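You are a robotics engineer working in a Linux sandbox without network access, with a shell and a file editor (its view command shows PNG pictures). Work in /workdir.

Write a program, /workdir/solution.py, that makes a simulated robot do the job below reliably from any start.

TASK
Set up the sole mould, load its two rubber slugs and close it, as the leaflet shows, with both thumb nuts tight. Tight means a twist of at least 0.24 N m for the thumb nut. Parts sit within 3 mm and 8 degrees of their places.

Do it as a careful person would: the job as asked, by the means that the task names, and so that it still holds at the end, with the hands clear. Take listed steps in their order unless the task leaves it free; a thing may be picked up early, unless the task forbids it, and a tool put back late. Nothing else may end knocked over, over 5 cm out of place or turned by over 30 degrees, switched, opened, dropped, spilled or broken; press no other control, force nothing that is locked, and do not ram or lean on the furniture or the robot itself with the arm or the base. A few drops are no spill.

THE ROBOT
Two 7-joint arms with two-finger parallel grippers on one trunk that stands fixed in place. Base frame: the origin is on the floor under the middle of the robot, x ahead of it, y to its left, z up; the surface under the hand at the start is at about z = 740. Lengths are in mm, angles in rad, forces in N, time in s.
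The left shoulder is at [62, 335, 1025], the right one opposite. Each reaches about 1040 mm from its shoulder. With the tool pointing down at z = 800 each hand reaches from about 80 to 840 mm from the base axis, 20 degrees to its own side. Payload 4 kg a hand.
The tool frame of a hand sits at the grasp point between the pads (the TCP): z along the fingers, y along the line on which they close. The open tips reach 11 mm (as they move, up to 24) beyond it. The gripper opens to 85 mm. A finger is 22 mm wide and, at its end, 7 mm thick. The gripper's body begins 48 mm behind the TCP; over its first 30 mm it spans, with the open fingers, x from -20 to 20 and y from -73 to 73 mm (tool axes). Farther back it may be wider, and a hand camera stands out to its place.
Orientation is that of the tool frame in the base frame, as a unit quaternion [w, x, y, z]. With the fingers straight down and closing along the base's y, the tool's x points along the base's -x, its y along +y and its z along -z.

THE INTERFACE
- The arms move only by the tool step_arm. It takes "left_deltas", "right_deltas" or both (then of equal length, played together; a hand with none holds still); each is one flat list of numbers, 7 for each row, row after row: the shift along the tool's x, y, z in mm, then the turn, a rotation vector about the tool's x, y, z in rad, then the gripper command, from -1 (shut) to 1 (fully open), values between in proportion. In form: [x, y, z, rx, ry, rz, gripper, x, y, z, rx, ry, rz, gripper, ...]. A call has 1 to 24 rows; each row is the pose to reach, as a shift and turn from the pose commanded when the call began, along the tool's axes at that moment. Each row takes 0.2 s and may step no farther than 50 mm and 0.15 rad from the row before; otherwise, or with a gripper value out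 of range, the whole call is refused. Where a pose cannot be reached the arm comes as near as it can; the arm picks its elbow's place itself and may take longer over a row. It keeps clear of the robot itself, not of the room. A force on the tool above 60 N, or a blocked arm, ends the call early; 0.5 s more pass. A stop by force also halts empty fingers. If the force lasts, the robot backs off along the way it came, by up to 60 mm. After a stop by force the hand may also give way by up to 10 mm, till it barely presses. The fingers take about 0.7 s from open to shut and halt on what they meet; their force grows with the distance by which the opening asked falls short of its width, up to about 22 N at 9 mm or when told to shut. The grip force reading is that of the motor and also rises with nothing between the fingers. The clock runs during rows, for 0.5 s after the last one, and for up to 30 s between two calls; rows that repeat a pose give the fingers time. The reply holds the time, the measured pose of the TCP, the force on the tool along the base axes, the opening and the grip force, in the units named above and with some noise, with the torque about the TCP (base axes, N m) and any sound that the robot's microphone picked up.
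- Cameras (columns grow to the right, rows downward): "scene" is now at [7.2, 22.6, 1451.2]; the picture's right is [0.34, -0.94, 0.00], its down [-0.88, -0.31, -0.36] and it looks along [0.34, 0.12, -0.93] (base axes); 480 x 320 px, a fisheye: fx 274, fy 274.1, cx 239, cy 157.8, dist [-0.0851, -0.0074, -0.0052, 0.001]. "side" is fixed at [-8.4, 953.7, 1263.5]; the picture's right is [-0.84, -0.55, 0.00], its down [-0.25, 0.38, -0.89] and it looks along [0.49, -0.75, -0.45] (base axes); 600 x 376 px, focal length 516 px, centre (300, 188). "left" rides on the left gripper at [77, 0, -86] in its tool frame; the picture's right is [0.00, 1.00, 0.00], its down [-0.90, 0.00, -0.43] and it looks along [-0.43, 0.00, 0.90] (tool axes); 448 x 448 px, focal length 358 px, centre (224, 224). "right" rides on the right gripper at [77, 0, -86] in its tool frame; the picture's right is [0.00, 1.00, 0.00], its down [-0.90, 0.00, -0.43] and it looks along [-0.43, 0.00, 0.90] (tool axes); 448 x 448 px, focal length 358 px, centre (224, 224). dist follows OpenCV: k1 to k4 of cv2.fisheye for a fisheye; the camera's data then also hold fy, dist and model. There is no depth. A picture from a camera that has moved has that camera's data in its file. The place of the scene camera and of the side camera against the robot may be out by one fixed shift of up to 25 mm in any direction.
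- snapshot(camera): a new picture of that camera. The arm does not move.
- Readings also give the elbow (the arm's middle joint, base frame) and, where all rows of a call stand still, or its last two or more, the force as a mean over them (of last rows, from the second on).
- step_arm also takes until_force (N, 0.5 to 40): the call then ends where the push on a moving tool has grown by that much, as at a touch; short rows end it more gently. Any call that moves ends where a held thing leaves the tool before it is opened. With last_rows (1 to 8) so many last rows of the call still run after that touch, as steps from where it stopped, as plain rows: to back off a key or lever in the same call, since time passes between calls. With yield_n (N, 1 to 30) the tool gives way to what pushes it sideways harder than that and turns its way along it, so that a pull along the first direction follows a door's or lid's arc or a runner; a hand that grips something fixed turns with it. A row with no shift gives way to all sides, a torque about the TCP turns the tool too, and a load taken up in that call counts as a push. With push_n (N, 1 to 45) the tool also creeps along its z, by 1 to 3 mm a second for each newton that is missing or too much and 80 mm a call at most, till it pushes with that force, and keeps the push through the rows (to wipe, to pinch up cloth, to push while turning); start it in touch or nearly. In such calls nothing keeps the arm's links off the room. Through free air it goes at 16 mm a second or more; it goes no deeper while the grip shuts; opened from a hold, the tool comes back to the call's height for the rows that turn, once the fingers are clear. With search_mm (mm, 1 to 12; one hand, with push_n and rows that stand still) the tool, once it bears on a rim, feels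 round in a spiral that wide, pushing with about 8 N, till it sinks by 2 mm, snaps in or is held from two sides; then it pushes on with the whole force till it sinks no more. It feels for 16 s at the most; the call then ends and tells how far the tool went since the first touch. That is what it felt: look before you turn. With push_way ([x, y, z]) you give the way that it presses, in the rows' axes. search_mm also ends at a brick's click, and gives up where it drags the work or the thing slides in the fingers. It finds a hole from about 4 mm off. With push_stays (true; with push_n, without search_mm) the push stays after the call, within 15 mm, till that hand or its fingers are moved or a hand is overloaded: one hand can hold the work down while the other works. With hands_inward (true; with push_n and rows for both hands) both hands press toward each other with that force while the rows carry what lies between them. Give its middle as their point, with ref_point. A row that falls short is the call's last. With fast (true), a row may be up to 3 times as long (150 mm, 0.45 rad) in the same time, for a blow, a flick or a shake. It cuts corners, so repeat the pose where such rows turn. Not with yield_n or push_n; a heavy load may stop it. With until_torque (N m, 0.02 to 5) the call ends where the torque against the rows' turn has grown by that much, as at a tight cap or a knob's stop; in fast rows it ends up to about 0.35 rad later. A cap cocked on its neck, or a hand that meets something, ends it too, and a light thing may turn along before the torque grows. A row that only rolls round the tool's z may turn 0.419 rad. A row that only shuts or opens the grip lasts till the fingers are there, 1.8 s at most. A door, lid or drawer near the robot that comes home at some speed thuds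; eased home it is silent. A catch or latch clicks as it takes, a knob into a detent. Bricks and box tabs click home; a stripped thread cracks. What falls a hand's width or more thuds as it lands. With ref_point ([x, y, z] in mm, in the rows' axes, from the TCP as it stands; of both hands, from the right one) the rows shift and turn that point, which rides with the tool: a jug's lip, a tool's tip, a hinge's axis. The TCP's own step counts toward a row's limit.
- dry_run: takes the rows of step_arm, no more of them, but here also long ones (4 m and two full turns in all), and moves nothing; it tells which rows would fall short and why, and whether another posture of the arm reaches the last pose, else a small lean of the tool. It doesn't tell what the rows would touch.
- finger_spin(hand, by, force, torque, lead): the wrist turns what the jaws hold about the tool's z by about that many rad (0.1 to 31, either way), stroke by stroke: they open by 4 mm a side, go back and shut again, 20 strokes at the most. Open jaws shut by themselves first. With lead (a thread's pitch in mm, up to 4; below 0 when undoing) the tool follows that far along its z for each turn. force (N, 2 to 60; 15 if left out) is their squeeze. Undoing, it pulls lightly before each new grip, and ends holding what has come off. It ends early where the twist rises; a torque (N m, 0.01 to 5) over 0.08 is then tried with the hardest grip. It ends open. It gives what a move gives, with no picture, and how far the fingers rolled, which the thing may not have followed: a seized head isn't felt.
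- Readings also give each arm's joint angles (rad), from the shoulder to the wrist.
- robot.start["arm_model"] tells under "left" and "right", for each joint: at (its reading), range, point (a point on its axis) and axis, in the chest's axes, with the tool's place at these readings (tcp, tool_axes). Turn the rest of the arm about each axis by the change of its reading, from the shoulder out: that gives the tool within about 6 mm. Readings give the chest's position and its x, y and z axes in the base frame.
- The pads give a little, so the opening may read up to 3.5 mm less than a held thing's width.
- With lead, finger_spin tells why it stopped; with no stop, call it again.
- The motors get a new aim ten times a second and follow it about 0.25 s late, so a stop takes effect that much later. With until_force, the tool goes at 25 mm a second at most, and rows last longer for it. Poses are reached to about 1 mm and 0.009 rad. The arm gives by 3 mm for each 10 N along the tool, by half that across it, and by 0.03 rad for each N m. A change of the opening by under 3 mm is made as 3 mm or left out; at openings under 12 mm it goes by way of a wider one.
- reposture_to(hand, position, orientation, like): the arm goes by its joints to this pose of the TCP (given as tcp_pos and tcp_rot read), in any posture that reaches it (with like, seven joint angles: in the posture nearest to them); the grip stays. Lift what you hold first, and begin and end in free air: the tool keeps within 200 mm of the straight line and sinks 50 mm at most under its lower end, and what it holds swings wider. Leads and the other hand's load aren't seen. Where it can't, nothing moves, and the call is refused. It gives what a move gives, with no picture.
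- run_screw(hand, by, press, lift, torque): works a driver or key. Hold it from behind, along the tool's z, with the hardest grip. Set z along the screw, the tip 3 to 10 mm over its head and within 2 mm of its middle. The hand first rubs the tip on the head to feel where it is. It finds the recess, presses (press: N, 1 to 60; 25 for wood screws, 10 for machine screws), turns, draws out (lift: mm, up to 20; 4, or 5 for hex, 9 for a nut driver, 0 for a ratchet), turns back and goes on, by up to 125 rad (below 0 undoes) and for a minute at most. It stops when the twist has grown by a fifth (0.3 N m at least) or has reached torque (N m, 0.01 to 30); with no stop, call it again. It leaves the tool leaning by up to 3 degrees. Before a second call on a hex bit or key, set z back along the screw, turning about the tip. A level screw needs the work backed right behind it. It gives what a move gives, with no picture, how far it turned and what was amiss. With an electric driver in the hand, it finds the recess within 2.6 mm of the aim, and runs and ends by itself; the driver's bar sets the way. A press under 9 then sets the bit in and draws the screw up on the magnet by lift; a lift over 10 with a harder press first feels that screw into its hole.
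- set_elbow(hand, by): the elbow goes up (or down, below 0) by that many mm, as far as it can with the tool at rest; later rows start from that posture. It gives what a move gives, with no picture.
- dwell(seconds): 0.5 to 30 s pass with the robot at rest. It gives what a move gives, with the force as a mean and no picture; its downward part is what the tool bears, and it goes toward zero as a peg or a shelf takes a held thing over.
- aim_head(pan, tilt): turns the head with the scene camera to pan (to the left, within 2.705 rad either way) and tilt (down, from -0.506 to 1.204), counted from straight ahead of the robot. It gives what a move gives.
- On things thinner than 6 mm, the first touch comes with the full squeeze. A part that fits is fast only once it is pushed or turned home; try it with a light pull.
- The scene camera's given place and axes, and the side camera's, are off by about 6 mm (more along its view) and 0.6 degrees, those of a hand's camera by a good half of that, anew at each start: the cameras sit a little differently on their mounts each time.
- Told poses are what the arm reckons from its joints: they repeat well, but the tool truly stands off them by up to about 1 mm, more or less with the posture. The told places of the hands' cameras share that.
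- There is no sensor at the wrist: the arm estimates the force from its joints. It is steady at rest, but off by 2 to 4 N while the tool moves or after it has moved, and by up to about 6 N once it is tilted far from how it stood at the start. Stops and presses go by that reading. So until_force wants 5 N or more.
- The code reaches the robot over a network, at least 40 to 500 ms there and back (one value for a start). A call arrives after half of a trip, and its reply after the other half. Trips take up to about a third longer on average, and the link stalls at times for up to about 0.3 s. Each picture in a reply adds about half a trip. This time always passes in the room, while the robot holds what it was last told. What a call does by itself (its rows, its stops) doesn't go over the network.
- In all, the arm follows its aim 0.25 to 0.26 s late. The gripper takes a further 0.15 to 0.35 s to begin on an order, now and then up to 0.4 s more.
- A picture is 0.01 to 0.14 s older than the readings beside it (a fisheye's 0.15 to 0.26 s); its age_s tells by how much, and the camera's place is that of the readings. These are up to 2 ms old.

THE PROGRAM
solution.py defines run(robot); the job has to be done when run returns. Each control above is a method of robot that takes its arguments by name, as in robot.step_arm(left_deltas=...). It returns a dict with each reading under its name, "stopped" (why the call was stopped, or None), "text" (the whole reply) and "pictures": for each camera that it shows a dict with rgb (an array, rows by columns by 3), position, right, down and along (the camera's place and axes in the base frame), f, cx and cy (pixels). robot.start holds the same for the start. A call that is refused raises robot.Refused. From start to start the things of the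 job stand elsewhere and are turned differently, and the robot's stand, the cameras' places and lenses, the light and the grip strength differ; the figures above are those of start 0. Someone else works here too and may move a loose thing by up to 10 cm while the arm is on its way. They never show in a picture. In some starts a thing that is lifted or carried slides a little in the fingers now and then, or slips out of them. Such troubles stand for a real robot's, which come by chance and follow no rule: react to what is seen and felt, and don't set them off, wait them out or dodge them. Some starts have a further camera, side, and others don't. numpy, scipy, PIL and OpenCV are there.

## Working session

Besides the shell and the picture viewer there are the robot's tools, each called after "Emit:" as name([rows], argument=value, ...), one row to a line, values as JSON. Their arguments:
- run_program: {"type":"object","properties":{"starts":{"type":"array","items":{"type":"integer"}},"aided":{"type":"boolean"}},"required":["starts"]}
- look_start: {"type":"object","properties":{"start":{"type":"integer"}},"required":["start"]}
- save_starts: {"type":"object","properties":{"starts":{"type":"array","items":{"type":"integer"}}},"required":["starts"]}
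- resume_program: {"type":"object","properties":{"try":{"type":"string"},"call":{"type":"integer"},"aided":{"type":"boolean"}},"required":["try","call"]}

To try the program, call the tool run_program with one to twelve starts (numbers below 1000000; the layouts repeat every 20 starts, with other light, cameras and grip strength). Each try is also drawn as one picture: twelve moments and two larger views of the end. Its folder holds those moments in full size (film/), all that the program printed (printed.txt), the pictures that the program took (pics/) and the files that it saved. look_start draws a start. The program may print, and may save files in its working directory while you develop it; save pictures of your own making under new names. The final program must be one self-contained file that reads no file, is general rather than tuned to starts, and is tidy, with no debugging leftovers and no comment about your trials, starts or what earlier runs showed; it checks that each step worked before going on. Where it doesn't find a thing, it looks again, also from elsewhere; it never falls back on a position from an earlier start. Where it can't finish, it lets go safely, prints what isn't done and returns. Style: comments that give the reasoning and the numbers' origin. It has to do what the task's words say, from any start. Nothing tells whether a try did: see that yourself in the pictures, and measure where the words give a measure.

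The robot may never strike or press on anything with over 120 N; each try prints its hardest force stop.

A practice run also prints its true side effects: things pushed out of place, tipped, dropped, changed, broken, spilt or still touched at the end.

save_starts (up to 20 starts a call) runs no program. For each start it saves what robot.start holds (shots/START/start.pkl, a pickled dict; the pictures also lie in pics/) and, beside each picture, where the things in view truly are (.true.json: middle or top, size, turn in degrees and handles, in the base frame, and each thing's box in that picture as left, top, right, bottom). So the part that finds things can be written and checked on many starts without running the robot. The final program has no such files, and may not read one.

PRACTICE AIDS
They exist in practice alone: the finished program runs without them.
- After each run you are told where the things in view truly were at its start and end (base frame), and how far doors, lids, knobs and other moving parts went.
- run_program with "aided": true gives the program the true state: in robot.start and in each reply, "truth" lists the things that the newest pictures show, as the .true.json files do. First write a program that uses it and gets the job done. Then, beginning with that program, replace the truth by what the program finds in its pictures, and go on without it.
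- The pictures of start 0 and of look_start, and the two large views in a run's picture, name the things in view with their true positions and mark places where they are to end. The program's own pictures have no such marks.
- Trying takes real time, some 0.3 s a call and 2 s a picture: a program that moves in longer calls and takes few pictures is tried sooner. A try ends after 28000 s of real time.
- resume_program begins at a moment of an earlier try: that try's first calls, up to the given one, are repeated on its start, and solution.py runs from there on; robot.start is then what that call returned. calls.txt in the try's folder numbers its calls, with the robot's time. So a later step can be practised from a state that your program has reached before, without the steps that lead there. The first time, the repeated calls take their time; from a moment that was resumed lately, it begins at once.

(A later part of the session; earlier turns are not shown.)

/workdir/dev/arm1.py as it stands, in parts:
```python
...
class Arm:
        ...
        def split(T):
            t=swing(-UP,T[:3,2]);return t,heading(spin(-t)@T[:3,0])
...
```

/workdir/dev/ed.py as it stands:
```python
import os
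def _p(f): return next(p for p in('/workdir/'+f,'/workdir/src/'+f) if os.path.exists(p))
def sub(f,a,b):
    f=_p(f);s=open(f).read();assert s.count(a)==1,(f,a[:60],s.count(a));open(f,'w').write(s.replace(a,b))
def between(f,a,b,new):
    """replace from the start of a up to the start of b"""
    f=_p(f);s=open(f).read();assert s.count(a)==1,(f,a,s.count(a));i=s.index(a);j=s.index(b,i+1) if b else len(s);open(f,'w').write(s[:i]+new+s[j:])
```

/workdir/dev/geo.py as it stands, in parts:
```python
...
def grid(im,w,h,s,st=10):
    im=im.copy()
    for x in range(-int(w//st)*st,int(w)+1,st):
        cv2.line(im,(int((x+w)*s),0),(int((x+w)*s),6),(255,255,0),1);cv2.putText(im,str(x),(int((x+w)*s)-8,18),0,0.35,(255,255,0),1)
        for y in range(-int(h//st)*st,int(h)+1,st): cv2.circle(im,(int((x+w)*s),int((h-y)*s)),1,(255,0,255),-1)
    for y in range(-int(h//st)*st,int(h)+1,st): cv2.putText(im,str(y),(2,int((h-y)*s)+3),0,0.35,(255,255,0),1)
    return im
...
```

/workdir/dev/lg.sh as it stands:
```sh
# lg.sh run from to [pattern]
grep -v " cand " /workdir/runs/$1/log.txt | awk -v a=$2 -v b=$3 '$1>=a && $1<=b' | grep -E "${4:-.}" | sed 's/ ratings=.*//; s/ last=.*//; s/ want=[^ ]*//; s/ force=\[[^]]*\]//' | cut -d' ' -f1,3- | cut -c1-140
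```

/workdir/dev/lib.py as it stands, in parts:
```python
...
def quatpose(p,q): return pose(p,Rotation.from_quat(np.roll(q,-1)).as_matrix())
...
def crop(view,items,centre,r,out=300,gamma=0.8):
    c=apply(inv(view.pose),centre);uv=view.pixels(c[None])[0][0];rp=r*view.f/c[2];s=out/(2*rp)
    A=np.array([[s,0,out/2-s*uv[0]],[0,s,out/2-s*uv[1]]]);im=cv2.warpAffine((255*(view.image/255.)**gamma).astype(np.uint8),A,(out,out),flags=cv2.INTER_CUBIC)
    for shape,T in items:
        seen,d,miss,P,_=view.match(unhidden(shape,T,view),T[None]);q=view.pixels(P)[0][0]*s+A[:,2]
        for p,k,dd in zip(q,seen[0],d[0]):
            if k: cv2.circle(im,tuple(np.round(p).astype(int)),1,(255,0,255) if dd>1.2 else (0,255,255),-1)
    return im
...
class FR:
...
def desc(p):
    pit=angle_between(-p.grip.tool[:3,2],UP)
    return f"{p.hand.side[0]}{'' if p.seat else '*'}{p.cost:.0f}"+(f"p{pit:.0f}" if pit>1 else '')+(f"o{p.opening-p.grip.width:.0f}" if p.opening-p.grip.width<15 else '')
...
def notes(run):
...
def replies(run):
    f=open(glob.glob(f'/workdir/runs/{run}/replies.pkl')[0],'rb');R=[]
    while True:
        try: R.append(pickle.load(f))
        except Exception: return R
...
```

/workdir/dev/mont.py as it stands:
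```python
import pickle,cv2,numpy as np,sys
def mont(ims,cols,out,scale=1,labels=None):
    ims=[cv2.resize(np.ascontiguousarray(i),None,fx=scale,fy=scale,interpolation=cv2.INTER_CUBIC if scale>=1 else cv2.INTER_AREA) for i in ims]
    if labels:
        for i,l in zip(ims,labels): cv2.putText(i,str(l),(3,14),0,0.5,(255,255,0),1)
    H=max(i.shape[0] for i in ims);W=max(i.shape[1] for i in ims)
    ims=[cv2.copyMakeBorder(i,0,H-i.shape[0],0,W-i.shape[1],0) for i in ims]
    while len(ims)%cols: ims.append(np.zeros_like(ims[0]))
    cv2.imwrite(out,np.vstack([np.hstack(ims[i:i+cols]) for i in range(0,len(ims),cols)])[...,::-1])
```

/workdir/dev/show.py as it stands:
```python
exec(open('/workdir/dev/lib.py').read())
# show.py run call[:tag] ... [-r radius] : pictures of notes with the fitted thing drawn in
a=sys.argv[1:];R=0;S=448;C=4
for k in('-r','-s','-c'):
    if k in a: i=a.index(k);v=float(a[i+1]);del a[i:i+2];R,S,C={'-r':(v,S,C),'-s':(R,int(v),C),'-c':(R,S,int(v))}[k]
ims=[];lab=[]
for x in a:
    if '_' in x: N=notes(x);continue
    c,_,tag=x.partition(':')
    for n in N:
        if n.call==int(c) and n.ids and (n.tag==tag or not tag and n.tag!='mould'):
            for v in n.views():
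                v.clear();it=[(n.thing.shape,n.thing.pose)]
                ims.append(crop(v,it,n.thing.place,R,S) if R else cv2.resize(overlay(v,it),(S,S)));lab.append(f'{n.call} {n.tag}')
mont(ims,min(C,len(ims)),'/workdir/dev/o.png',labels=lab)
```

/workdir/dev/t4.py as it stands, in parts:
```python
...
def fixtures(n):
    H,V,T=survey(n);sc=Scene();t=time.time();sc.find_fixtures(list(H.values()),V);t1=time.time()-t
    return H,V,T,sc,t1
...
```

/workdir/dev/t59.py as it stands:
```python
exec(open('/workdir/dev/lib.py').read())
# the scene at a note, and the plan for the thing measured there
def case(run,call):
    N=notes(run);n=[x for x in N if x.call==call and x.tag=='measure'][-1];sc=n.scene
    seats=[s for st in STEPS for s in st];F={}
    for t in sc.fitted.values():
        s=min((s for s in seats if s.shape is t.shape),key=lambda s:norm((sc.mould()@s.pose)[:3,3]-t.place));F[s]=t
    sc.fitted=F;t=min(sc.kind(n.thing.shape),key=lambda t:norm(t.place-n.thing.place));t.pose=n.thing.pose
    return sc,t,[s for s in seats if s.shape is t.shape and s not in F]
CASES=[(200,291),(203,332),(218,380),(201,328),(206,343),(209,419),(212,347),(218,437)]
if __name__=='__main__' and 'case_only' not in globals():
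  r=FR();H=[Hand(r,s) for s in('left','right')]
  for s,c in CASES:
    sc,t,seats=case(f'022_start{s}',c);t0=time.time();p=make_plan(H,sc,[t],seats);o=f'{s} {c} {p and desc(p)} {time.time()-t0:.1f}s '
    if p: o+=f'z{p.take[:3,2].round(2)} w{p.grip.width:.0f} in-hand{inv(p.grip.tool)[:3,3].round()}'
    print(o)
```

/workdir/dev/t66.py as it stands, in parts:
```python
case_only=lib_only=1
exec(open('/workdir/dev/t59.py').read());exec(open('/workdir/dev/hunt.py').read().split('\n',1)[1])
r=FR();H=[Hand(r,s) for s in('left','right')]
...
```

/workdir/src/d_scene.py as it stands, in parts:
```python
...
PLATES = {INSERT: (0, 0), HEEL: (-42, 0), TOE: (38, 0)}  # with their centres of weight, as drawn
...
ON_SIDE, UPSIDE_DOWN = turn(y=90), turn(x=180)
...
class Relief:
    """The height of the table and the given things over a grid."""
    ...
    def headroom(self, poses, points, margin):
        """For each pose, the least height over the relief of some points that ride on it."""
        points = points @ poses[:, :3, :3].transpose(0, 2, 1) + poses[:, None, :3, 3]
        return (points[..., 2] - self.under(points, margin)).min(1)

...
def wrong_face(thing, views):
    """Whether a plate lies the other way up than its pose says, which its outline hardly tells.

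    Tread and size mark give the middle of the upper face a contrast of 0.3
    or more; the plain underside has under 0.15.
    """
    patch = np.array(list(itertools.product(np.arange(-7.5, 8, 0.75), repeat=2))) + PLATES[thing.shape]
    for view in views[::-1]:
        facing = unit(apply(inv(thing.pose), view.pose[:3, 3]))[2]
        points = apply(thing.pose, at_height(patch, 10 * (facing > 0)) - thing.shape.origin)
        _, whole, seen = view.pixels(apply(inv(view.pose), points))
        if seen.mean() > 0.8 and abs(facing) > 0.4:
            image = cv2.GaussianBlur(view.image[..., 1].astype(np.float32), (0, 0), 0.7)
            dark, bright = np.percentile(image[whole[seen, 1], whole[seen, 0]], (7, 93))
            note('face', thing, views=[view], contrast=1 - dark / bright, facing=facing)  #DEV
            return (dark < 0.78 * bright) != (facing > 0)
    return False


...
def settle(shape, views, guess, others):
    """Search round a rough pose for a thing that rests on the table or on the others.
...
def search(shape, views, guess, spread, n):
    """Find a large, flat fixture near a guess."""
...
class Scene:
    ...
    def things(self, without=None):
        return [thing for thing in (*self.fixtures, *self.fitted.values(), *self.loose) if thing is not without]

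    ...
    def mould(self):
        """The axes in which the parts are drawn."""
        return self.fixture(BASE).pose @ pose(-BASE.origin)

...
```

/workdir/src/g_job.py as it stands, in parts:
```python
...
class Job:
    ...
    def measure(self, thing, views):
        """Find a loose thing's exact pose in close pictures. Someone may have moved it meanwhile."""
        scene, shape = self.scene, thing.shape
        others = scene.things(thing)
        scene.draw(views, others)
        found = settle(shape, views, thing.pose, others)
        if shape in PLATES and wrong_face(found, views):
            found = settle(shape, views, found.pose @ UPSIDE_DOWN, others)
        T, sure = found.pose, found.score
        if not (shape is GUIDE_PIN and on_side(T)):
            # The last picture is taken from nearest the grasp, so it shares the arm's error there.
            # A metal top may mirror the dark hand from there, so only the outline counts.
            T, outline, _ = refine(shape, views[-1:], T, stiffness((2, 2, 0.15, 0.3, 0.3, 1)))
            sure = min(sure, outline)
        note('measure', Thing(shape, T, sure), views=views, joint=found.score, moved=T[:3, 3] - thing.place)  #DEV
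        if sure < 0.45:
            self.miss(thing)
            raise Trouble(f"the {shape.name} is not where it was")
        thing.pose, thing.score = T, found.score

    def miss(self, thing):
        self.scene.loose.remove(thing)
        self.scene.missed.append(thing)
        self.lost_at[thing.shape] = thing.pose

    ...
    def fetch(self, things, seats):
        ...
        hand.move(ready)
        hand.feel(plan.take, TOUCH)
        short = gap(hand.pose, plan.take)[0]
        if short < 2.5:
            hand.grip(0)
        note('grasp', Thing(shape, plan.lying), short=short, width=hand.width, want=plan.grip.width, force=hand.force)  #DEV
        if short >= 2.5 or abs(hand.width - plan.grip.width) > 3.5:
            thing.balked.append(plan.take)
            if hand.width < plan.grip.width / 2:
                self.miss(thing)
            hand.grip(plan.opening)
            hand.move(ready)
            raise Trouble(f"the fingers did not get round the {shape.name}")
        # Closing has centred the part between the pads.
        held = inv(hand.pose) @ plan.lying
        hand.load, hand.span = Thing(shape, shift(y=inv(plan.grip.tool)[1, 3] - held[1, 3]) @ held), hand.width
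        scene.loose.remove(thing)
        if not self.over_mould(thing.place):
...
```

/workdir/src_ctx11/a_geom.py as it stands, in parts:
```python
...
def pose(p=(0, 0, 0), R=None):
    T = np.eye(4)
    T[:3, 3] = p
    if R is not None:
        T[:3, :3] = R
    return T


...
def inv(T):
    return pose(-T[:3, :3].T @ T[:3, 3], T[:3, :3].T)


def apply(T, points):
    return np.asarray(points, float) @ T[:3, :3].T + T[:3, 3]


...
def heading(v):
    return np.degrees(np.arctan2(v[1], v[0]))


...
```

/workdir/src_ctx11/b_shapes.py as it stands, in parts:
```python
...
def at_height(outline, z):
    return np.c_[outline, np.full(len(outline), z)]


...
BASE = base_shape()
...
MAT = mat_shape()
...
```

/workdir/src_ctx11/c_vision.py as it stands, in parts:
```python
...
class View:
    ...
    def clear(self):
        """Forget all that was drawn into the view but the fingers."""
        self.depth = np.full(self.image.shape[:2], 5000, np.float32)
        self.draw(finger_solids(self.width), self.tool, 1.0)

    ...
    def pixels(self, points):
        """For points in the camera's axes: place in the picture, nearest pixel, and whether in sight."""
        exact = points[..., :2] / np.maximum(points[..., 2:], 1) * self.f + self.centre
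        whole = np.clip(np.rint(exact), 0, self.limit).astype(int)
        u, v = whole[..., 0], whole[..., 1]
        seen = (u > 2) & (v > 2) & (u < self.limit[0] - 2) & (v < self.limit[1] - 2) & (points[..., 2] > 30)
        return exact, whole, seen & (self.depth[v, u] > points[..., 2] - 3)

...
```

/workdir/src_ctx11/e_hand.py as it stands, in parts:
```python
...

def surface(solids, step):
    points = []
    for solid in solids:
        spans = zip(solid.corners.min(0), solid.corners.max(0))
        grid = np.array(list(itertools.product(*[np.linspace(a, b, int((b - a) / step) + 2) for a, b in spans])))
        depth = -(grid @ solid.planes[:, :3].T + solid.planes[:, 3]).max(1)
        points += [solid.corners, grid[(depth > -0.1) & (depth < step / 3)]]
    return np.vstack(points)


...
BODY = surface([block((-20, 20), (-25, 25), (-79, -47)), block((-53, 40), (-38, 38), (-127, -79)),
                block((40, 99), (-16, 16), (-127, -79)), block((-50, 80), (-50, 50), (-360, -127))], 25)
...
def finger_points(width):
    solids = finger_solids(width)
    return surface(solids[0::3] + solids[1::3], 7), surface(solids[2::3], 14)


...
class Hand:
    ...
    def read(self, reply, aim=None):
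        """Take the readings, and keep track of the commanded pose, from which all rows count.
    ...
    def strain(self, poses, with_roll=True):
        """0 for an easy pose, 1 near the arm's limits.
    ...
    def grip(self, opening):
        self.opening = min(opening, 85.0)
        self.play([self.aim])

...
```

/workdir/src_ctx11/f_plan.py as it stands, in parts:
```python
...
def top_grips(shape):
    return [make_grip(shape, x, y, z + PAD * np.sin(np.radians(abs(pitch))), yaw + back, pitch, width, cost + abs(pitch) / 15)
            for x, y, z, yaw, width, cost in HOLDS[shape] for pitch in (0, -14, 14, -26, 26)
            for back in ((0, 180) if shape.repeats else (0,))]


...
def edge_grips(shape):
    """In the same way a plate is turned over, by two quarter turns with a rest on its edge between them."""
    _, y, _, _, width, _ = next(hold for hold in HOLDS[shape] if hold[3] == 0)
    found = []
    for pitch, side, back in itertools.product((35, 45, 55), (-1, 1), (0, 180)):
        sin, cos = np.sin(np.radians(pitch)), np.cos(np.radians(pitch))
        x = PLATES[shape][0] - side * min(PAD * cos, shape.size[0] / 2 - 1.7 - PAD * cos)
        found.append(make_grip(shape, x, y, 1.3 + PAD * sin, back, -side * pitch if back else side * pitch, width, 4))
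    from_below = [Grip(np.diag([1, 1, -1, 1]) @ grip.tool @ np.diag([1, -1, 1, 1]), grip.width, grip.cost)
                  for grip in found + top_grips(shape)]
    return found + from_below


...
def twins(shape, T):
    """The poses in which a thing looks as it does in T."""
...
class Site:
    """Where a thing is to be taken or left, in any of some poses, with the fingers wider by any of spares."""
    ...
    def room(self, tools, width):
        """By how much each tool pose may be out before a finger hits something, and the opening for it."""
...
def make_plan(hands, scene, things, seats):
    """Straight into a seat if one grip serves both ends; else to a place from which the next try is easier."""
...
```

View /workdir/dev/o.png

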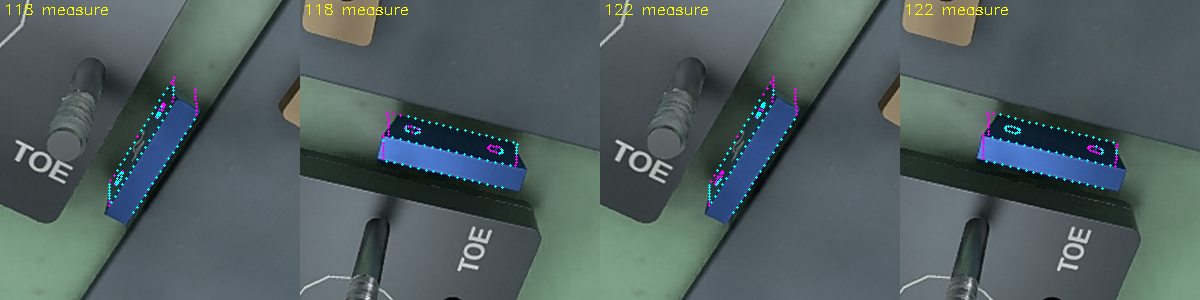

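```bash
cd /workdir; cat > dev/t68.py <<'E'
case_only=1
exec(open('/workdir/dev/t59.py').read())
r=FR();H=[Hand(r,s) for s in('left','right')]
sc,t,seats=case('025_start252',122);print(t.pose.round(2), (inv(sc.mould())@t.pose)[:3,3])
src=Site(t,twins(t.shape,t.pose),sc.things(t),(16,10,6));rel=Relief(sc.things())
for g in top_grips(t.shape)+edge_grips(t.shape):
    T=t.pose@g.tool
    if T[2,2]<-0.5:
        print(T[:3,2].round(2),T[:3,3].round(),g.width,src.room(T[None],g.width),rel.headroom(T[None],BODY,6).round(),[h.strain(T[None]).round(1) for h in H])
E
python3 dev/t68.py
```

```text
[[  0.    -1.    -0.01 519.58]
 [ -0.    -0.01   1.   127.72]
 [ -1.    -0.    -0.   751.8 ]
 [  0.     0.     0.     1.  ]] [142.03 -21.11 -12.2 ]
[ 0.01 -0.82 -0.57] [519. 147. 762.] 54 (array([-1.]), array([0.])) [-7.] [array([1.2]), array([2.9])]
[ 0.01 -0.82 -0.57] [519. 147. 762.] 54 (array([-1.]), array([0.])) [-44.] [array([0.5]), array([2.9])]
[ 0.01 -0.71 -0.71] [519. 146. 764.] 54 (array([-1.]), array([0.])) [-13.] [array([1.]), array([2.5])]
[ 0.01 -0.71 -0.71] [519. 146. 764.] 54 (array([-1.]), array([0.])) [-21.] [array([0.4]), array([2.5])]
[ 0.   -0.57 -0.82] [519. 145. 765.] 54 (array([-1.]), array([0.])) [-21.] [array([0.7]), array([2.])]
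[ 0.   -0.57 -0.82] [519. 145. 765.] 54 (array([-1.]), array([0.])) [-21.] [array([0.2]), array([2.])]
[-0.01  0.82 -0.57] [520. 108. 762.] 54 (array([-1.]), array([0.])) [8.] [array([0.9]), array([1.1])]
[-0.01  0.82 -0.57] [520. 108. 762.] 54 (array([-1.]), array([0.])) [-22.] [array([0.4]), array([1.1])]
[-0.01  0.71 -0.71] [520. 109. 764.] 54 (array([-1.]), array([0.])) [26.] [array([0.9]), array([0.8])]
[-0.01  0.71 -0.71] [520. 109. 764.] 54 (array([-1.]), array([0.])) [1.] [array([0.]), array([0.8])]
[-0.    0.57 -0.82] [520. 111. 765.] 54 (array([-1.]), array([0.])) [43.] [array([0.8]), array([0.3])]
[-0.    0.57 -0.82] [520. 111. 765.] 54 (array([-1.]), array([0.])) [24.] [array([0.]), array([0.3])]
```

```bash
cd /workdir; sh dev/lg.sh 025_start255 130 340 'TROUBLE|measure|INJECT|plan' | head -30; grep " cand " runs/025_start255/log.txt | awk '$1>140' | head -20 | cut -c1-100; echo; sh dev/lg.sh 025_start254 330 560 'TROUBLE|measure|INJECT|plan|grasp' | tail -22; grep " cand " runs/025_start254/log.txt | awk '$1>400' | head -20 | cut -c1-100
```

```text
141 measure heel plate s0.95 [410.9 -0.4 754.0] t0 tru[-0.1 -0.4 -0.03]t0 joint=0.98 moved=[-0.06 -0.23 -0.03]
143 plan left heel plate c1.9 p0 o16 seat[490.0 215.0]
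145 measure heel plate s0.91 [411.3 -0.15 754.0] t0 tru[0.32 -0.15 -0.03]t0 joint=0.91 moved=[0.41 0.25 -0.01]
145 plan left heel plate c1.7 p0 o16 seat[490.0 215.0]
161 plan left toe plate c2.2 p0 o16 seat[490.0 125.0]
163 measure toe plate s0.88 [448.3 -203.0 754.0] t0 tru[0.34 0.04 -0.04]t0 joint=0.92 moved=[0.07 -0.74 -0.04]
163 plan left toe plate c1.9 p0 o16 seat[490.0 125.0]
169 INJECT what=toe plate at=[473.8 1.6 859.3] k=8 of=17
172 TROUBLE text=the toe plate left the fingers
185 measure toe plate s0.37 [466.0 -50.2 760.1] t15 tru[-0.03 0.84 -1.9]t166 joint=0.37 moved=[0.27 0.01 -2.1]
198 measure toe plate s0.38 [465.6 -50.7 762.1] t16 tru[-0.45 0.33 0.08]t166 joint=0.38 moved=[-0.26 -0 0.28]
181 416s cand toe plate s0.85 [465.7 -50.2 762.3] t166
194 455s cand toe plate s0.74 [465.8 -50.7 761.8] t166
202 476s cand toe plate s0.47 [482.5 181.5 816.2] t99
215 508s cand toe plate s0.45 [465.8 -51.1 760.8] t167

347 plan right guide pin c7.5 p55 o10 seat[630.0 46.0]
350 measure guide pin s0.71 [583.4 -79.3 753.9] t90 tru[0.44 -0.31 -0.05]t90 joint=0.71 moved=[0.16 -0.1 0]
350 plan right guide pin c7.1 p55 o6 seat[630.0 46.0]
353 grasp guide pin s1.00 tru[0.44 -0.31 -0.05]t90 short=0.81 width=10.0
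371 plan right guide pin c13.6 p90 o10 RELAY[444.0 64.0]
373 measure guide pin s0.70 [629.2 -18.4 745.0] t90 tru[1.2 -1.4 0]t90 joint=0.7 moved=[1.1 -1.7 0]
373 plan right guide pin c12.8 p90 o16 RELAY[426.0 64.0]
376 grasp guide pin s1.00 tru[1.2 -1.4 0]t90 short=0.41 width=55.6
377 reply stopped=stopped in row 4 (right hand): the held thing left the tool; the commanded pose is now the measured one extra={}
377 TROUBLE text=the guide pin left the fingers
397 measure guide pin s0.55 [632.8 -22.3 749.7] t100 tru[0.81 -0.31 4.7]t90 joint=0.55 moved=[1.1 0.99 -0.47]
406 plan left guide pin c9.1 p90 o16 RELAY[444.0 64.0]
408 measure guide pin s0.71 [633.1 -22.3 749.7] t100 tru[1.1 -0.25 4.7]t90 joint=0.71 moved=[0.26 0.05 0]
408 plan left guide pin c8.4 p90 o16 RELAY[444.0 64.0]
411 grasp guide pin s1.00 tru[1.1 -0.25 4.7]t90 short=0.4 width=0
413 TROUBLE text=the fingers did not get round the guide pin
535 measure guide pin s0.36 [512.5 324.1 780.0] t90 joint=0.36 moved=[2.5 -9.2 0]
426 1001s cand guide pin s0.46 [630.2 -22.7 749.7] t100
473 1138s cand guide pin s0.48 [534.8 348.4 780.0] t90
473 1138s cand guide pin s0.40 [518.2 324.3 780.0] t90
485 1168s cand guide pin s0.45 [509.8 321.0 780.0] t90
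485 1168s cand guide pin s0.44 [499.2 487.2 780.0] t90
506 1230s cand guide pin s0.41 [858.6 -131.0 745.0] t90
531 1300s cand guide pin s0.56 [510.0 333.3 780.0] t90
531 1300s cand guide pin s0.43 [504.9 500.9 780.0] t90
547 1347s cand guide pin s0.41 [681.0 413.7 764.8] t94
```

```bash
cd /workdir; grep " face " runs/025_start255/log.txt | tail -3 | cut -c1-150; python3 dev/show.py 025_start255 185:face 198:face 025_start254 373:measure 408:measure -r 60 -s 300 -c 4
```

```text
163 376s face toe plate s0.92 tru[0.39 0.1 -0.01]t0 contrast=0.59 facing=0.91
185 429s face toe plate s0.88 tru[-0.19 0.62 -0.78]t166 contrast=0.25 facing=-0.98
198 465s face toe plate s0.86 tru[-0.14 0.4 -0.46]t166 contrast=0.25 facing=-0.98
```

View /workdir/dev/o.png

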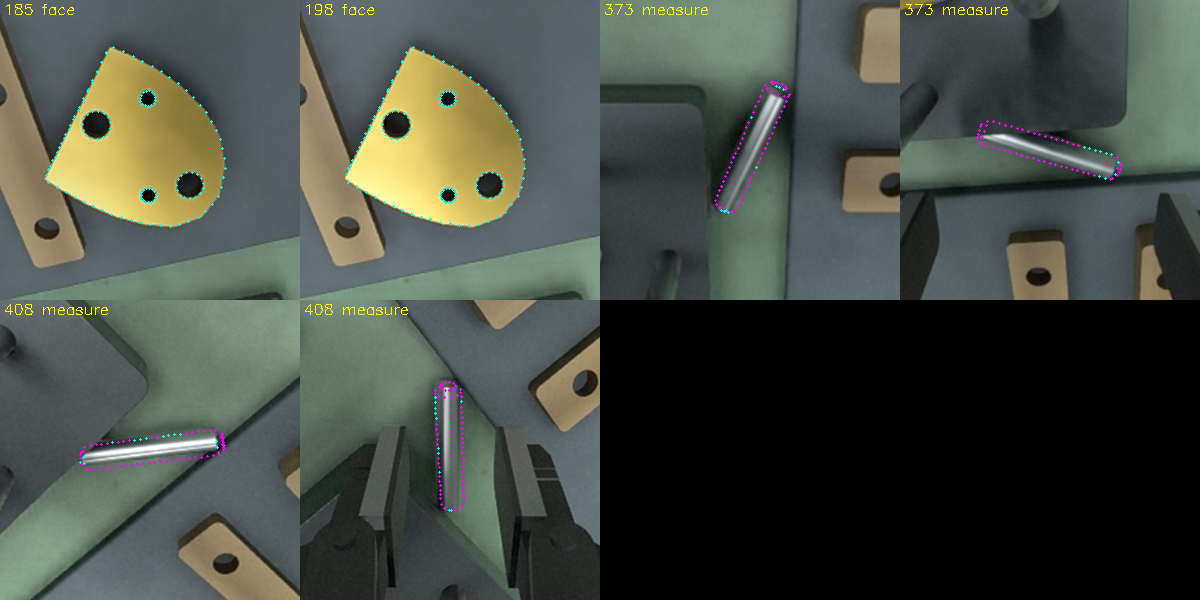

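```bash
cd /workdir; cat > dev/t69.py <<'E'
exec(open('/workdir/dev/lib.py').read())
N=notes('025_start254');ims=[]
for c in (373,408):
  n=[x for x in N if x.call==c and x.tag=='measure'][-1];sc=n.scene
  mat=[t for t in sc.fixtures if t.shape is MAT][1];print(mat.pose[:3,3],heading(mat.pose[:3,0]),sc.fixtures[0].pose[:3,3],n.thing.pose[:3,2],n.thing.place,[ (t['centre'],t.get('turn'),t['tilt'],t) for t in n.views()[0].truth or [] if 0])
  for v in n.views():
    v.clear();ims.append(crop(v,[(MAT,mat.pose),(BASE,sc.fixtures[0].pose)],n.thing.place,45,400))
mont(ims,4,'/workdir/dev/o.png')
E
sed -i 's/,\[ (t\[.centre.\].*if 0\])/)/' dev/t69.py; python3 dev/t69.py
```

```text
[ 549.72 -169.82  744.45] -89.94762040415357 [589.99 120.39 781.99] [-0.93  0.37  0.  ] [629.19 -18.45 745.  ]
[ 549.72 -169.82  744.45] -89.94762040415357 [589.99 120.39 781.99] [-0.83  0.53 -0.17] [633.07 -22.25 749.66]
```

View /workdir/dev/o.png

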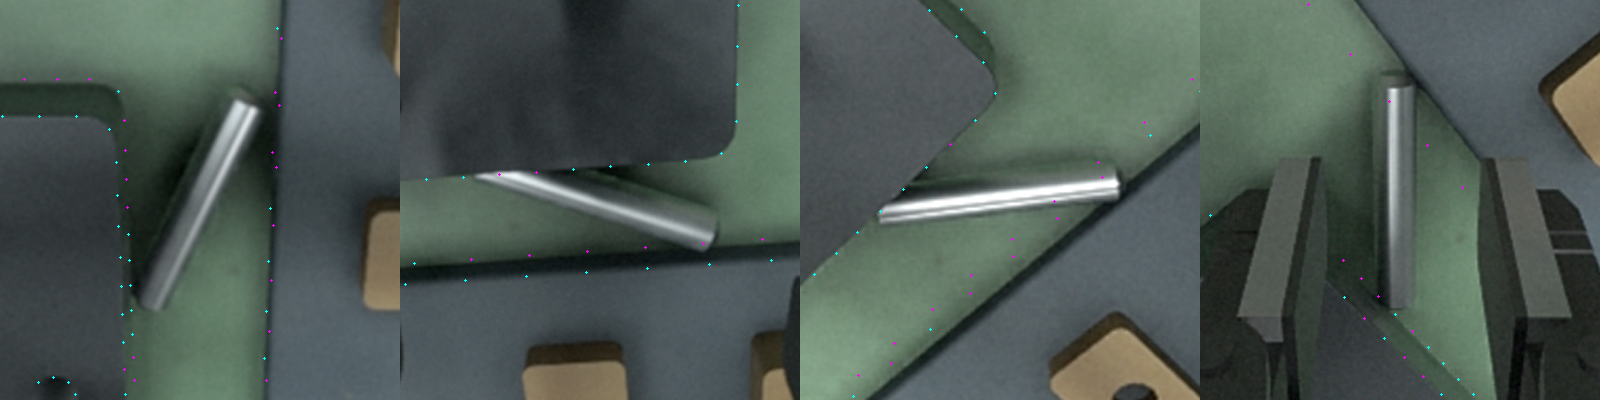

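```bash
cd /workdir; cat > dev/t70.py <<'E'
exec(open('/workdir/dev/lib.py').read())
import re
out=[]
for d in sorted(glob.glob('/workdir/runs/02[2-5]*/log.txt')):
    if ' face ' not in open(d).read(): continue
    run=d.split('/')[-2]
    for n in notes(run):
        if n.tag!='face': continue
        m=re.search(r'\]t(\d+) contrast=(\S+) facing=(\S+)',n.text)
        if not m: continue
        tl=int(m[1]);f=float(m[3]);thing=n.thing
        if 60<tl<120: continue
        view=n.views()[0];view.clear()
        patch = np.array(list(itertools.product(np.arange(-7.5, 8, 0.75), repeat=2))) + PLATES[thing.shape]
        points = apply(thing.pose, at_height(patch, 10 * (f > 0)) - thing.shape.origin)
        _, whole, seen = view.pixels(apply(inv(view.pose), points))
        image = cv2.GaussianBlur(view.image[..., 1].astype(np.float32), (0, 0), 0.7)
        g=image[whole[seen,1],whole[seen,0]];A=at_height(patch[seen],1);r=g/(A@np.linalg.lstsq(A,g,rcond=None)[0])
        a,b=np.percentile(r,(7,93))
        out.append((thing.shape.name,tl>90,float(m[2]),1-a/b,run,n.call))
for s in PLATES:
  for up in (False,True):
    v=np.array([o[2:4] for o in out if o[0]==s.name and o[1]==up])
    if len(v): print(s.name,'under' if up else 'top',len(v),np.percentile(v,(0,5,50,95,100),axis=0).T.round(2).tolist())
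E
time python3 dev/t70.py; sh dev/lg.sh 025_start253 230 460 'TROUBLE|measure|INJECT|grasp' | tail -32
```

```text
size insert top 55 [[0.42, 0.45, 0.71, 0.8, 0.83], [0.42, 0.43, 0.7, 0.79, 0.82]]
size insert under 3 [[0.08, 0.09, 0.14, 0.34, 0.36], [0.04, 0.04, 0.04, 0.13, 0.15]]
heel plate top 69 [[0.31, 0.38, 0.49, 0.61, 0.71], [0.31, 0.35, 0.47, 0.59, 0.62]]
toe plate top 55 [[0.3, 0.35, 0.49, 0.61, 0.63], [0.29, 0.34, 0.48, 0.59, 0.63]]
toe plate under 4 [[0.08, 0.08, 0.18, 0.25, 0.25], [0.03, 0.03, 0.03, 0.04, 0.04]]
307 grasp guide pin s1.00 tru[0.44 -0.5 -0.02]t90 short=20.4 width=20.1
309 TROUBLE text=the fingers did not get round the guide pin
314 measure guide pin s0.83 [559.8 -95.4 754.0] t90 tru[-0.16 -0.43 -0.02]t90 joint=0.83 moved=[-0.6 0.07 0]
316 grasp guide pin s1.00 tru[-0.16 -0.43 -0.02]t90 short=14.7 width=19.7
318 TROUBLE text=the fingers did not get round the guide pin
325 measure guide pin s0.81 [560.5 -95.3 754.0] t90 tru[0.45 -0.27 -0.02]t90 joint=0.81 moved=[0.61 0.15 0]
327 grasp guide pin s1.00 tru[0.45 -0.27 -0.02]t90 short=18.1 width=20.1
329 TROUBLE text=the fingers did not get round the guide pin
334 measure guide pin s0.86 [560.3 -95.4 754.0] t90 tru[0.26 -0.42 -0.02]t90 joint=0.86 moved=[-0.19 -0.15 0]
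336 grasp guide pin s1.00 tru[0.26 -0.42 -0.02]t90 short=15.8 width=19.7
338 TROUBLE text=the fingers did not get round the guide pin
343 measure guide pin s0.83 [559.9 -95.0 754.0] t90 tru[-0.07 -0 -0.02]t90 joint=0.83 moved=[-0.33 0.42 0]
345 measure guide pin s0.83 [559.8 -95.4 754.0] t90 tru[-0.15 -0.39 -0.02]t90 joint=0.83 moved=[-0.08 -0.39 0]
348 measure guide pin s0.88 [560.3 -95.1 754.0] t90 tru[0.34 -0.08 -0.02]t90 joint=0.88 moved=[0.49 0.32 0]
350 measure guide pin s0.89 [560.3 -94.9 754.0] t90 tru[0.32 0.11 -0.02]t90 joint=0.89 moved=[-0.02 0.19 0]
350 TROUBLE text=the guide pin is hard to make out
364 measure guide pin s0.76 [560.1 -95.6 754.0] t90 tru[0.09 -0.56 -0.02]t90 joint=0.76 moved=[-0.23 -0.67 -0]
367 measure guide pin s0.80 [560.1 -95.3 754.0] t90 tru[0.11 -0.28 -0.02]t90 joint=0.8 moved=[0.02 0.29 0]
369 grasp guide pin s1.00 tru[0.11 -0.28 -0.02]t90 short=17.8 width=19.7
372 TROUBLE text=the fingers did not get round the guide pin
378 measure guide pin s0.80 [560.3 -94.8 754.0] t90 tru[0.29 0.2 -0.02]t90 joint=0.8 moved=[0.18 0.48 0]
380 measure guide pin s0.83 [560.1 -96.1 754.0] t90 tru[0.11 -1.1 -0.02]t90 joint=0.83 moved=[-0.18 -1.3 -0]
383 measure guide pin s0.85 [560.3 -95.4 754.0] t90 tru[0.32 -0.39 -0.02]t90 joint=0.85 moved=[0.21 0.68 0]
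385 grasp guide pin s1.00 tru[0.32 -0.39 -0.02]t90 short=16.5 width=19.7
387 TROUBLE text=the fingers did not get round the guide pin
392 measure guide pin s0.84 [560.3 -95.1 754.0] t90 tru[0.27 -0.08 -0.02]t90 joint=0.84 moved=[-0.06 0.3 0]
394 measure guide pin s0.87 [560.1 -95.0 754.0] t90 tru[0.14 0.01 -0.02]t90 joint=0.87 moved=[-0.13 0.09 0]
397 grasp guide pin s1.00 tru[0.14 0.01 -0.02]t90 short=0.68 width=9.5
416 measure guide pin s0.91 [591.6 -228.7 754.0] t90 tru[-0.38 -0.71 -0.03]t90 joint=0.91 moved=[0.43 -1.2 -0]
419 grasp guide pin s1.00 tru[-0.38 -0.71 -0.03]t90 short=0.45 width=58.1
435 measure guide pin s0.75 [441.0 -133.4 754.0] t90 tru[-0.99 0.59 -0.02]t90 joint=0.75 moved=[-3.2 0.36 0.11]
438 grasp guide pin s1.00 tru[-0.99 0.59 -0.02]t90 short=0.99 width=9.9
real	0m14.303s
user	0m13.902s
sys	0m0.831s
```

```bash
cd /workdir; sh dev/lg.sh 025_start253 285 400 'plan|INJ' | cut -c1-80 | awk 'NR%2==0' | head -14; grep -E "^(307|316|327|369) .*grasp" runs/025_start253/log.txt | sed 's/.*force/force/'; python3 dev/show.py 025_start253 314:measure -s 448 -c 3
```

```text
305 plan right guide pin c11.0 p125 o10 seat[580.0 -4.0]
314 plan right guide pin c11.2 p125 o10 seat[580.0 -4.0]
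325 plan right guide pin c17.1 p55 o10 seat[580.0 -4.0]
334 plan right guide pin c20.0 p55 o10 seat[580.0 -4.0]
343 plan right guide pin c7.0 p90 o10 RELAY[426.0 64.0]
348 plan right guide pin c24.8 p55 o16 seat[580.0 144.0]
364 plan right guide pin c23.3 p125 o10 seat[580.0 -4.0]
376 plan right guide pin c26.0 p55 o10 seat[580.0 -4.0]
380 plan right guide pin c26.4 p55 o10 seat[580.0 -4.0]
390 plan right guide pin c29.1 p55 o10 seat[580.0 -4.0]
394 plan right guide pin c30.7 p55 o16 seat[580.0 144.0]
force=[-2.0 -1.4 1.2]
force=[-0.5 0.2 3.5]
force=[-3.5 -2.1 3.5]
force=[-0.3 0.5 1.6]
```

View /workdir/dev/o.png

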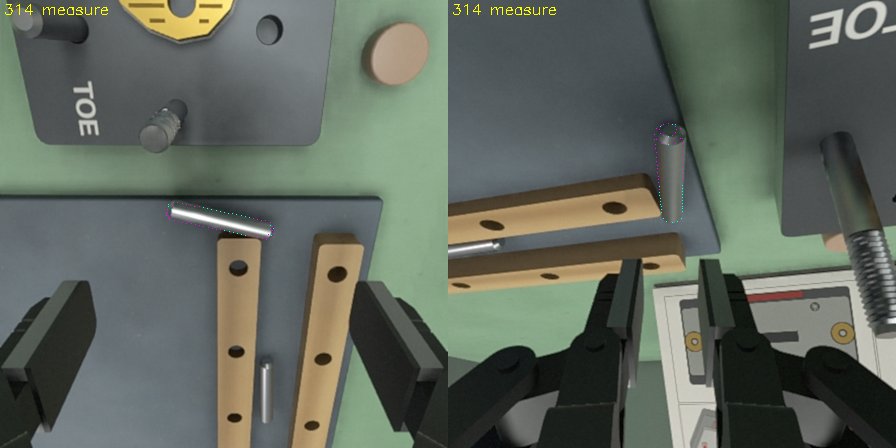

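```bash
cd /workdir; cat > dev/t71.py <<'E'
exec(open('/workdir/dev/lib.py').read())
run='025_start253';N=notes(run);R=replies(run)
for c in (307,316,327,336,369,385,397):
    n=[x for x in N if x.call==c and x.tag=='grasp'][0];r=R[c][2];T=quatpose(r['right_tcp_pos'],r['right_tcp_rot']);sc=n.scene
    o=f'{c} w{r["right_gripper_width"]:.0f} '
    for t in sc.things():
        if t.shape in (MAT,) : continue
        for k,s in enumerate(t.shape.solids):
            top=apply(t.pose,s.corners);top=top[top[:,2]>top[:,2].max()-1.5];L=apply(inv(T),top)
            L=L[(abs(L[:,0])<45)&(abs(L[:,1])<75)&(L[:,2]<15)]
            if len(L): o+=f'{t.shape.name}{k} {L[abs(L[:,1]).argmin()].round()} c{L.mean(0).round()} '
    print(o, 'F',np.round(np.array(r['right_contact_force'])@T[:3,:3],1),np.round(np.array(r['right_wrist_torque'])@T[:3,:3],2))
E
python3 dev/t71.py
```

```text
307 w20 base8 [  3.  48. -34.] c[  3.  52. -35.]  F [ 0.6 -1.9 -1.9] [-0.31  0.07  0.02]
316 w20 base8 [ -2.  49. -37.] c[ -1.  54. -38.] guide pin0 [ 45.  74. -49.] c[ 45.  74. -49.]  F [-1.6  0.1 -3.2] [-0.2   0.34 -0.  ]
327 w20 base8 [  0.  48. -35.] c[  1.  53. -36.]  F [ 0.3 -2.9 -4.5] [-0.51  0.12  0.1 ]
336 w20 base8 [ -0.  49. -37.] c[  0.  54. -38.]  F [ 2.6 -3.3 -2.2] [-0.48  0.02 -0.08]
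369 w20 base8 [  1.  48. -35.] c[  2.  53. -36.]  F [-0.6  0.4 -1.5] [-0.07  0.15  0.08]
385 w20 base8 [ -0.  48. -36.] c[  0.  53. -37.]  F [ 0.4 -0.2 -2.5] [-0.19  0.12 -0.07]
397 w10 base8 [-24.  48. -41.] c[-23.  52. -42.] guide pin0 [ 24.  70. -54.] c[ 25.  72. -54.]  F [ 0.9 -0.2 -0.8] [-0.3   0.   -0.07]
```

```bash
cd /workdir; python3 - <<'E'
exec(open('dev/ed.py').read())
sub('e_hand.py','''        depth = -(grid @ solid.planes[:, :3].T + solid.planes[:, 3]).max(1)
        points += [solid.corners, grid[(depth > -0.1) & (depth < step / 3)]]
    return np.vstack(points)''','''        outside = grid @ solid.planes[:, :3].T + solid.planes[:, 3]
        nearest = grid - outside.max(1, keepdims=True) * solid.planes[outside.argmax(1), :3]
        points += [solid.corners, nearest[abs(outside.max(1)) < step / 2.5]]
    return np.unique(np.vstack(points).round(1), axis=0)''')
sub('e_hand.py','''def surface(solids, step):
''','''def surface(solids, step):
    """Points on the faces of some solids, about step apart."""
''')
sub('f_plan.py','''itertools.product((35, 45, 55), (-1, 1), (0, 180))''','''itertools.product((35, 45, 55, 90), (-1, 1), (0, 180))''')
sub('d_scene.py','''    Tread and size mark give the middle of the upper face a contrast of 0.3
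    or more; the plain underside has under 0.15.''','''    Tread and size mark give the middle of the upper face a contrast of 0.3
    or more; the plain underside has under 0.15, once its sheen is taken off.''')
sub('d_scene.py','''            dark, bright = np.percentile(image[whole[seen, 1], whole[seen, 0]], (7, 93))
''','''            levels, ramp = image[whole[seen, 1], whole[seen, 0]], at_height(patch[seen], 1)
            dark, bright = np.percentile(levels / (ramp @ np.linalg.lstsq(ramp, levels, rcond=None)[0]), (7, 93))
''')
sub('g_job.py','''            found = settle(shape, views, found.pose @ UPSIDE_DOWN, others)
''','''            flipped = settle(shape, views, found.pose @ UPSIDE_DOWN, others)
            found = flipped if flipped.score > found.score - 0.25 else found
''')
E
cat > dev/t68.py <<'E'
case_only=1
exec(open('/workdir/dev/t59.py').read())
r=FR();H=[Hand(r,s) for s in('left','right')]
print([len(a) for a in finger_points(20)],len(BODY))
for run,c in [('025_start252',122),('025_start253',314),('025_start254',373)]+[(f'022_start{s}',c) for s,c in CASES]:
    sc,t,seats=case(run,c);t0=time.time();p=make_plan(H,sc,[t],seats);o=f'{run} {c} {p and desc(p)} {time.time()-t0:.1f}s '
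    if p:
        o+=f'z{p.take[:3,2].round(2)} w{p.grip.width:.0f} '
        b=sc.fixtures[0];o+=str([apply(inv(p.take),apply(b.pose,s.corners[s.corners[:,2].argmax()])).round().tolist() for s in b.shape.solids[-1:]])
    print(o)
E
python3 dev/t68.py
```

```text
[276, 208] 413
025_start252 122 l*7p90 2.5s z[ 0. -0. -1.] w54 [[-39.0, -21.0, -52.0]]
025_start253 314 l10p55o6 0.9s z[ 0.56 -0.13 -0.82] w10 [[26.0, -50.0, -40.0]]
025_start254 373 r*13p90 3.6s z[ 0.  0. -1.] w58 [[26.0, -41.0, -63.0]]
022_start200 291 r9p55o6 1.1s z[ 0.29 -0.49 -0.82] w10 [[61.0, -16.0, 3.0]]
022_start203 332 r8p55 1.2s z[-0.06  0.83 -0.55] w10 [[55.0, -30.0, 15.0]]
022_start218 380 r6p45 0.6s z[-0.   -0.71 -0.71] w10 [[26.0, 102.0, -95.0]]
022_start201 328 l*10p90 3.0s z[ 0.26 -0.03 -0.97] w58 [[-118.0, 52.0, -96.0]]
022_start206 343 None 3.3s 
022_start209 419 l*11p90o6 4.6s z[ 0. -0. -1.] w58 [[-79.0, 29.0, -60.0]]
022_start212 347 r*12p90 3.0s z[ 0.69 -0.16 -0.71] w58 [[-62.0, -26.0, -149.0]]
022_start218 437 r*10p90 3.7s z[ 0. -0. -1.] w58 [[-51.0, -170.0, -53.0]]
```

```bash
cd /workdir; python3 - <<'E'
exec(open('dev/ed.py').read())
sub('g_job.py','''            if hand.width < plan.grip.width / 2:
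                self.miss(thing)''','''            # Fingers that close on air may have been sent for a mere likeness; these score under 0.65.
            if hand.width < plan.grip.width / 2 and (thing.score < 0.65 or len(thing.balked) > 2):
                self.miss(thing)''')
E
sh dev/mk.sh dev/tail.py; timeout 500 python3 dev/replay.py 025_start257
```

```text
136 290s down err=[0.42 -0.01 0.18] force=[-0.4 -0.2 -1.2] width=59.0
139 294s mould base s0.84 n=162 off=[0.51 0.05 -0.01 -0.03]
139 294s seated toe plate s0.89 tru[0.24 0.93 0.08]t0 off=[0.38 0.57 0.09] turn=[-0.09 -0.29 0.38] ratings=[0.89 0.97]
141 299s END real=40.2 cpu=40.3
diverges at 142/346 step_arm
```

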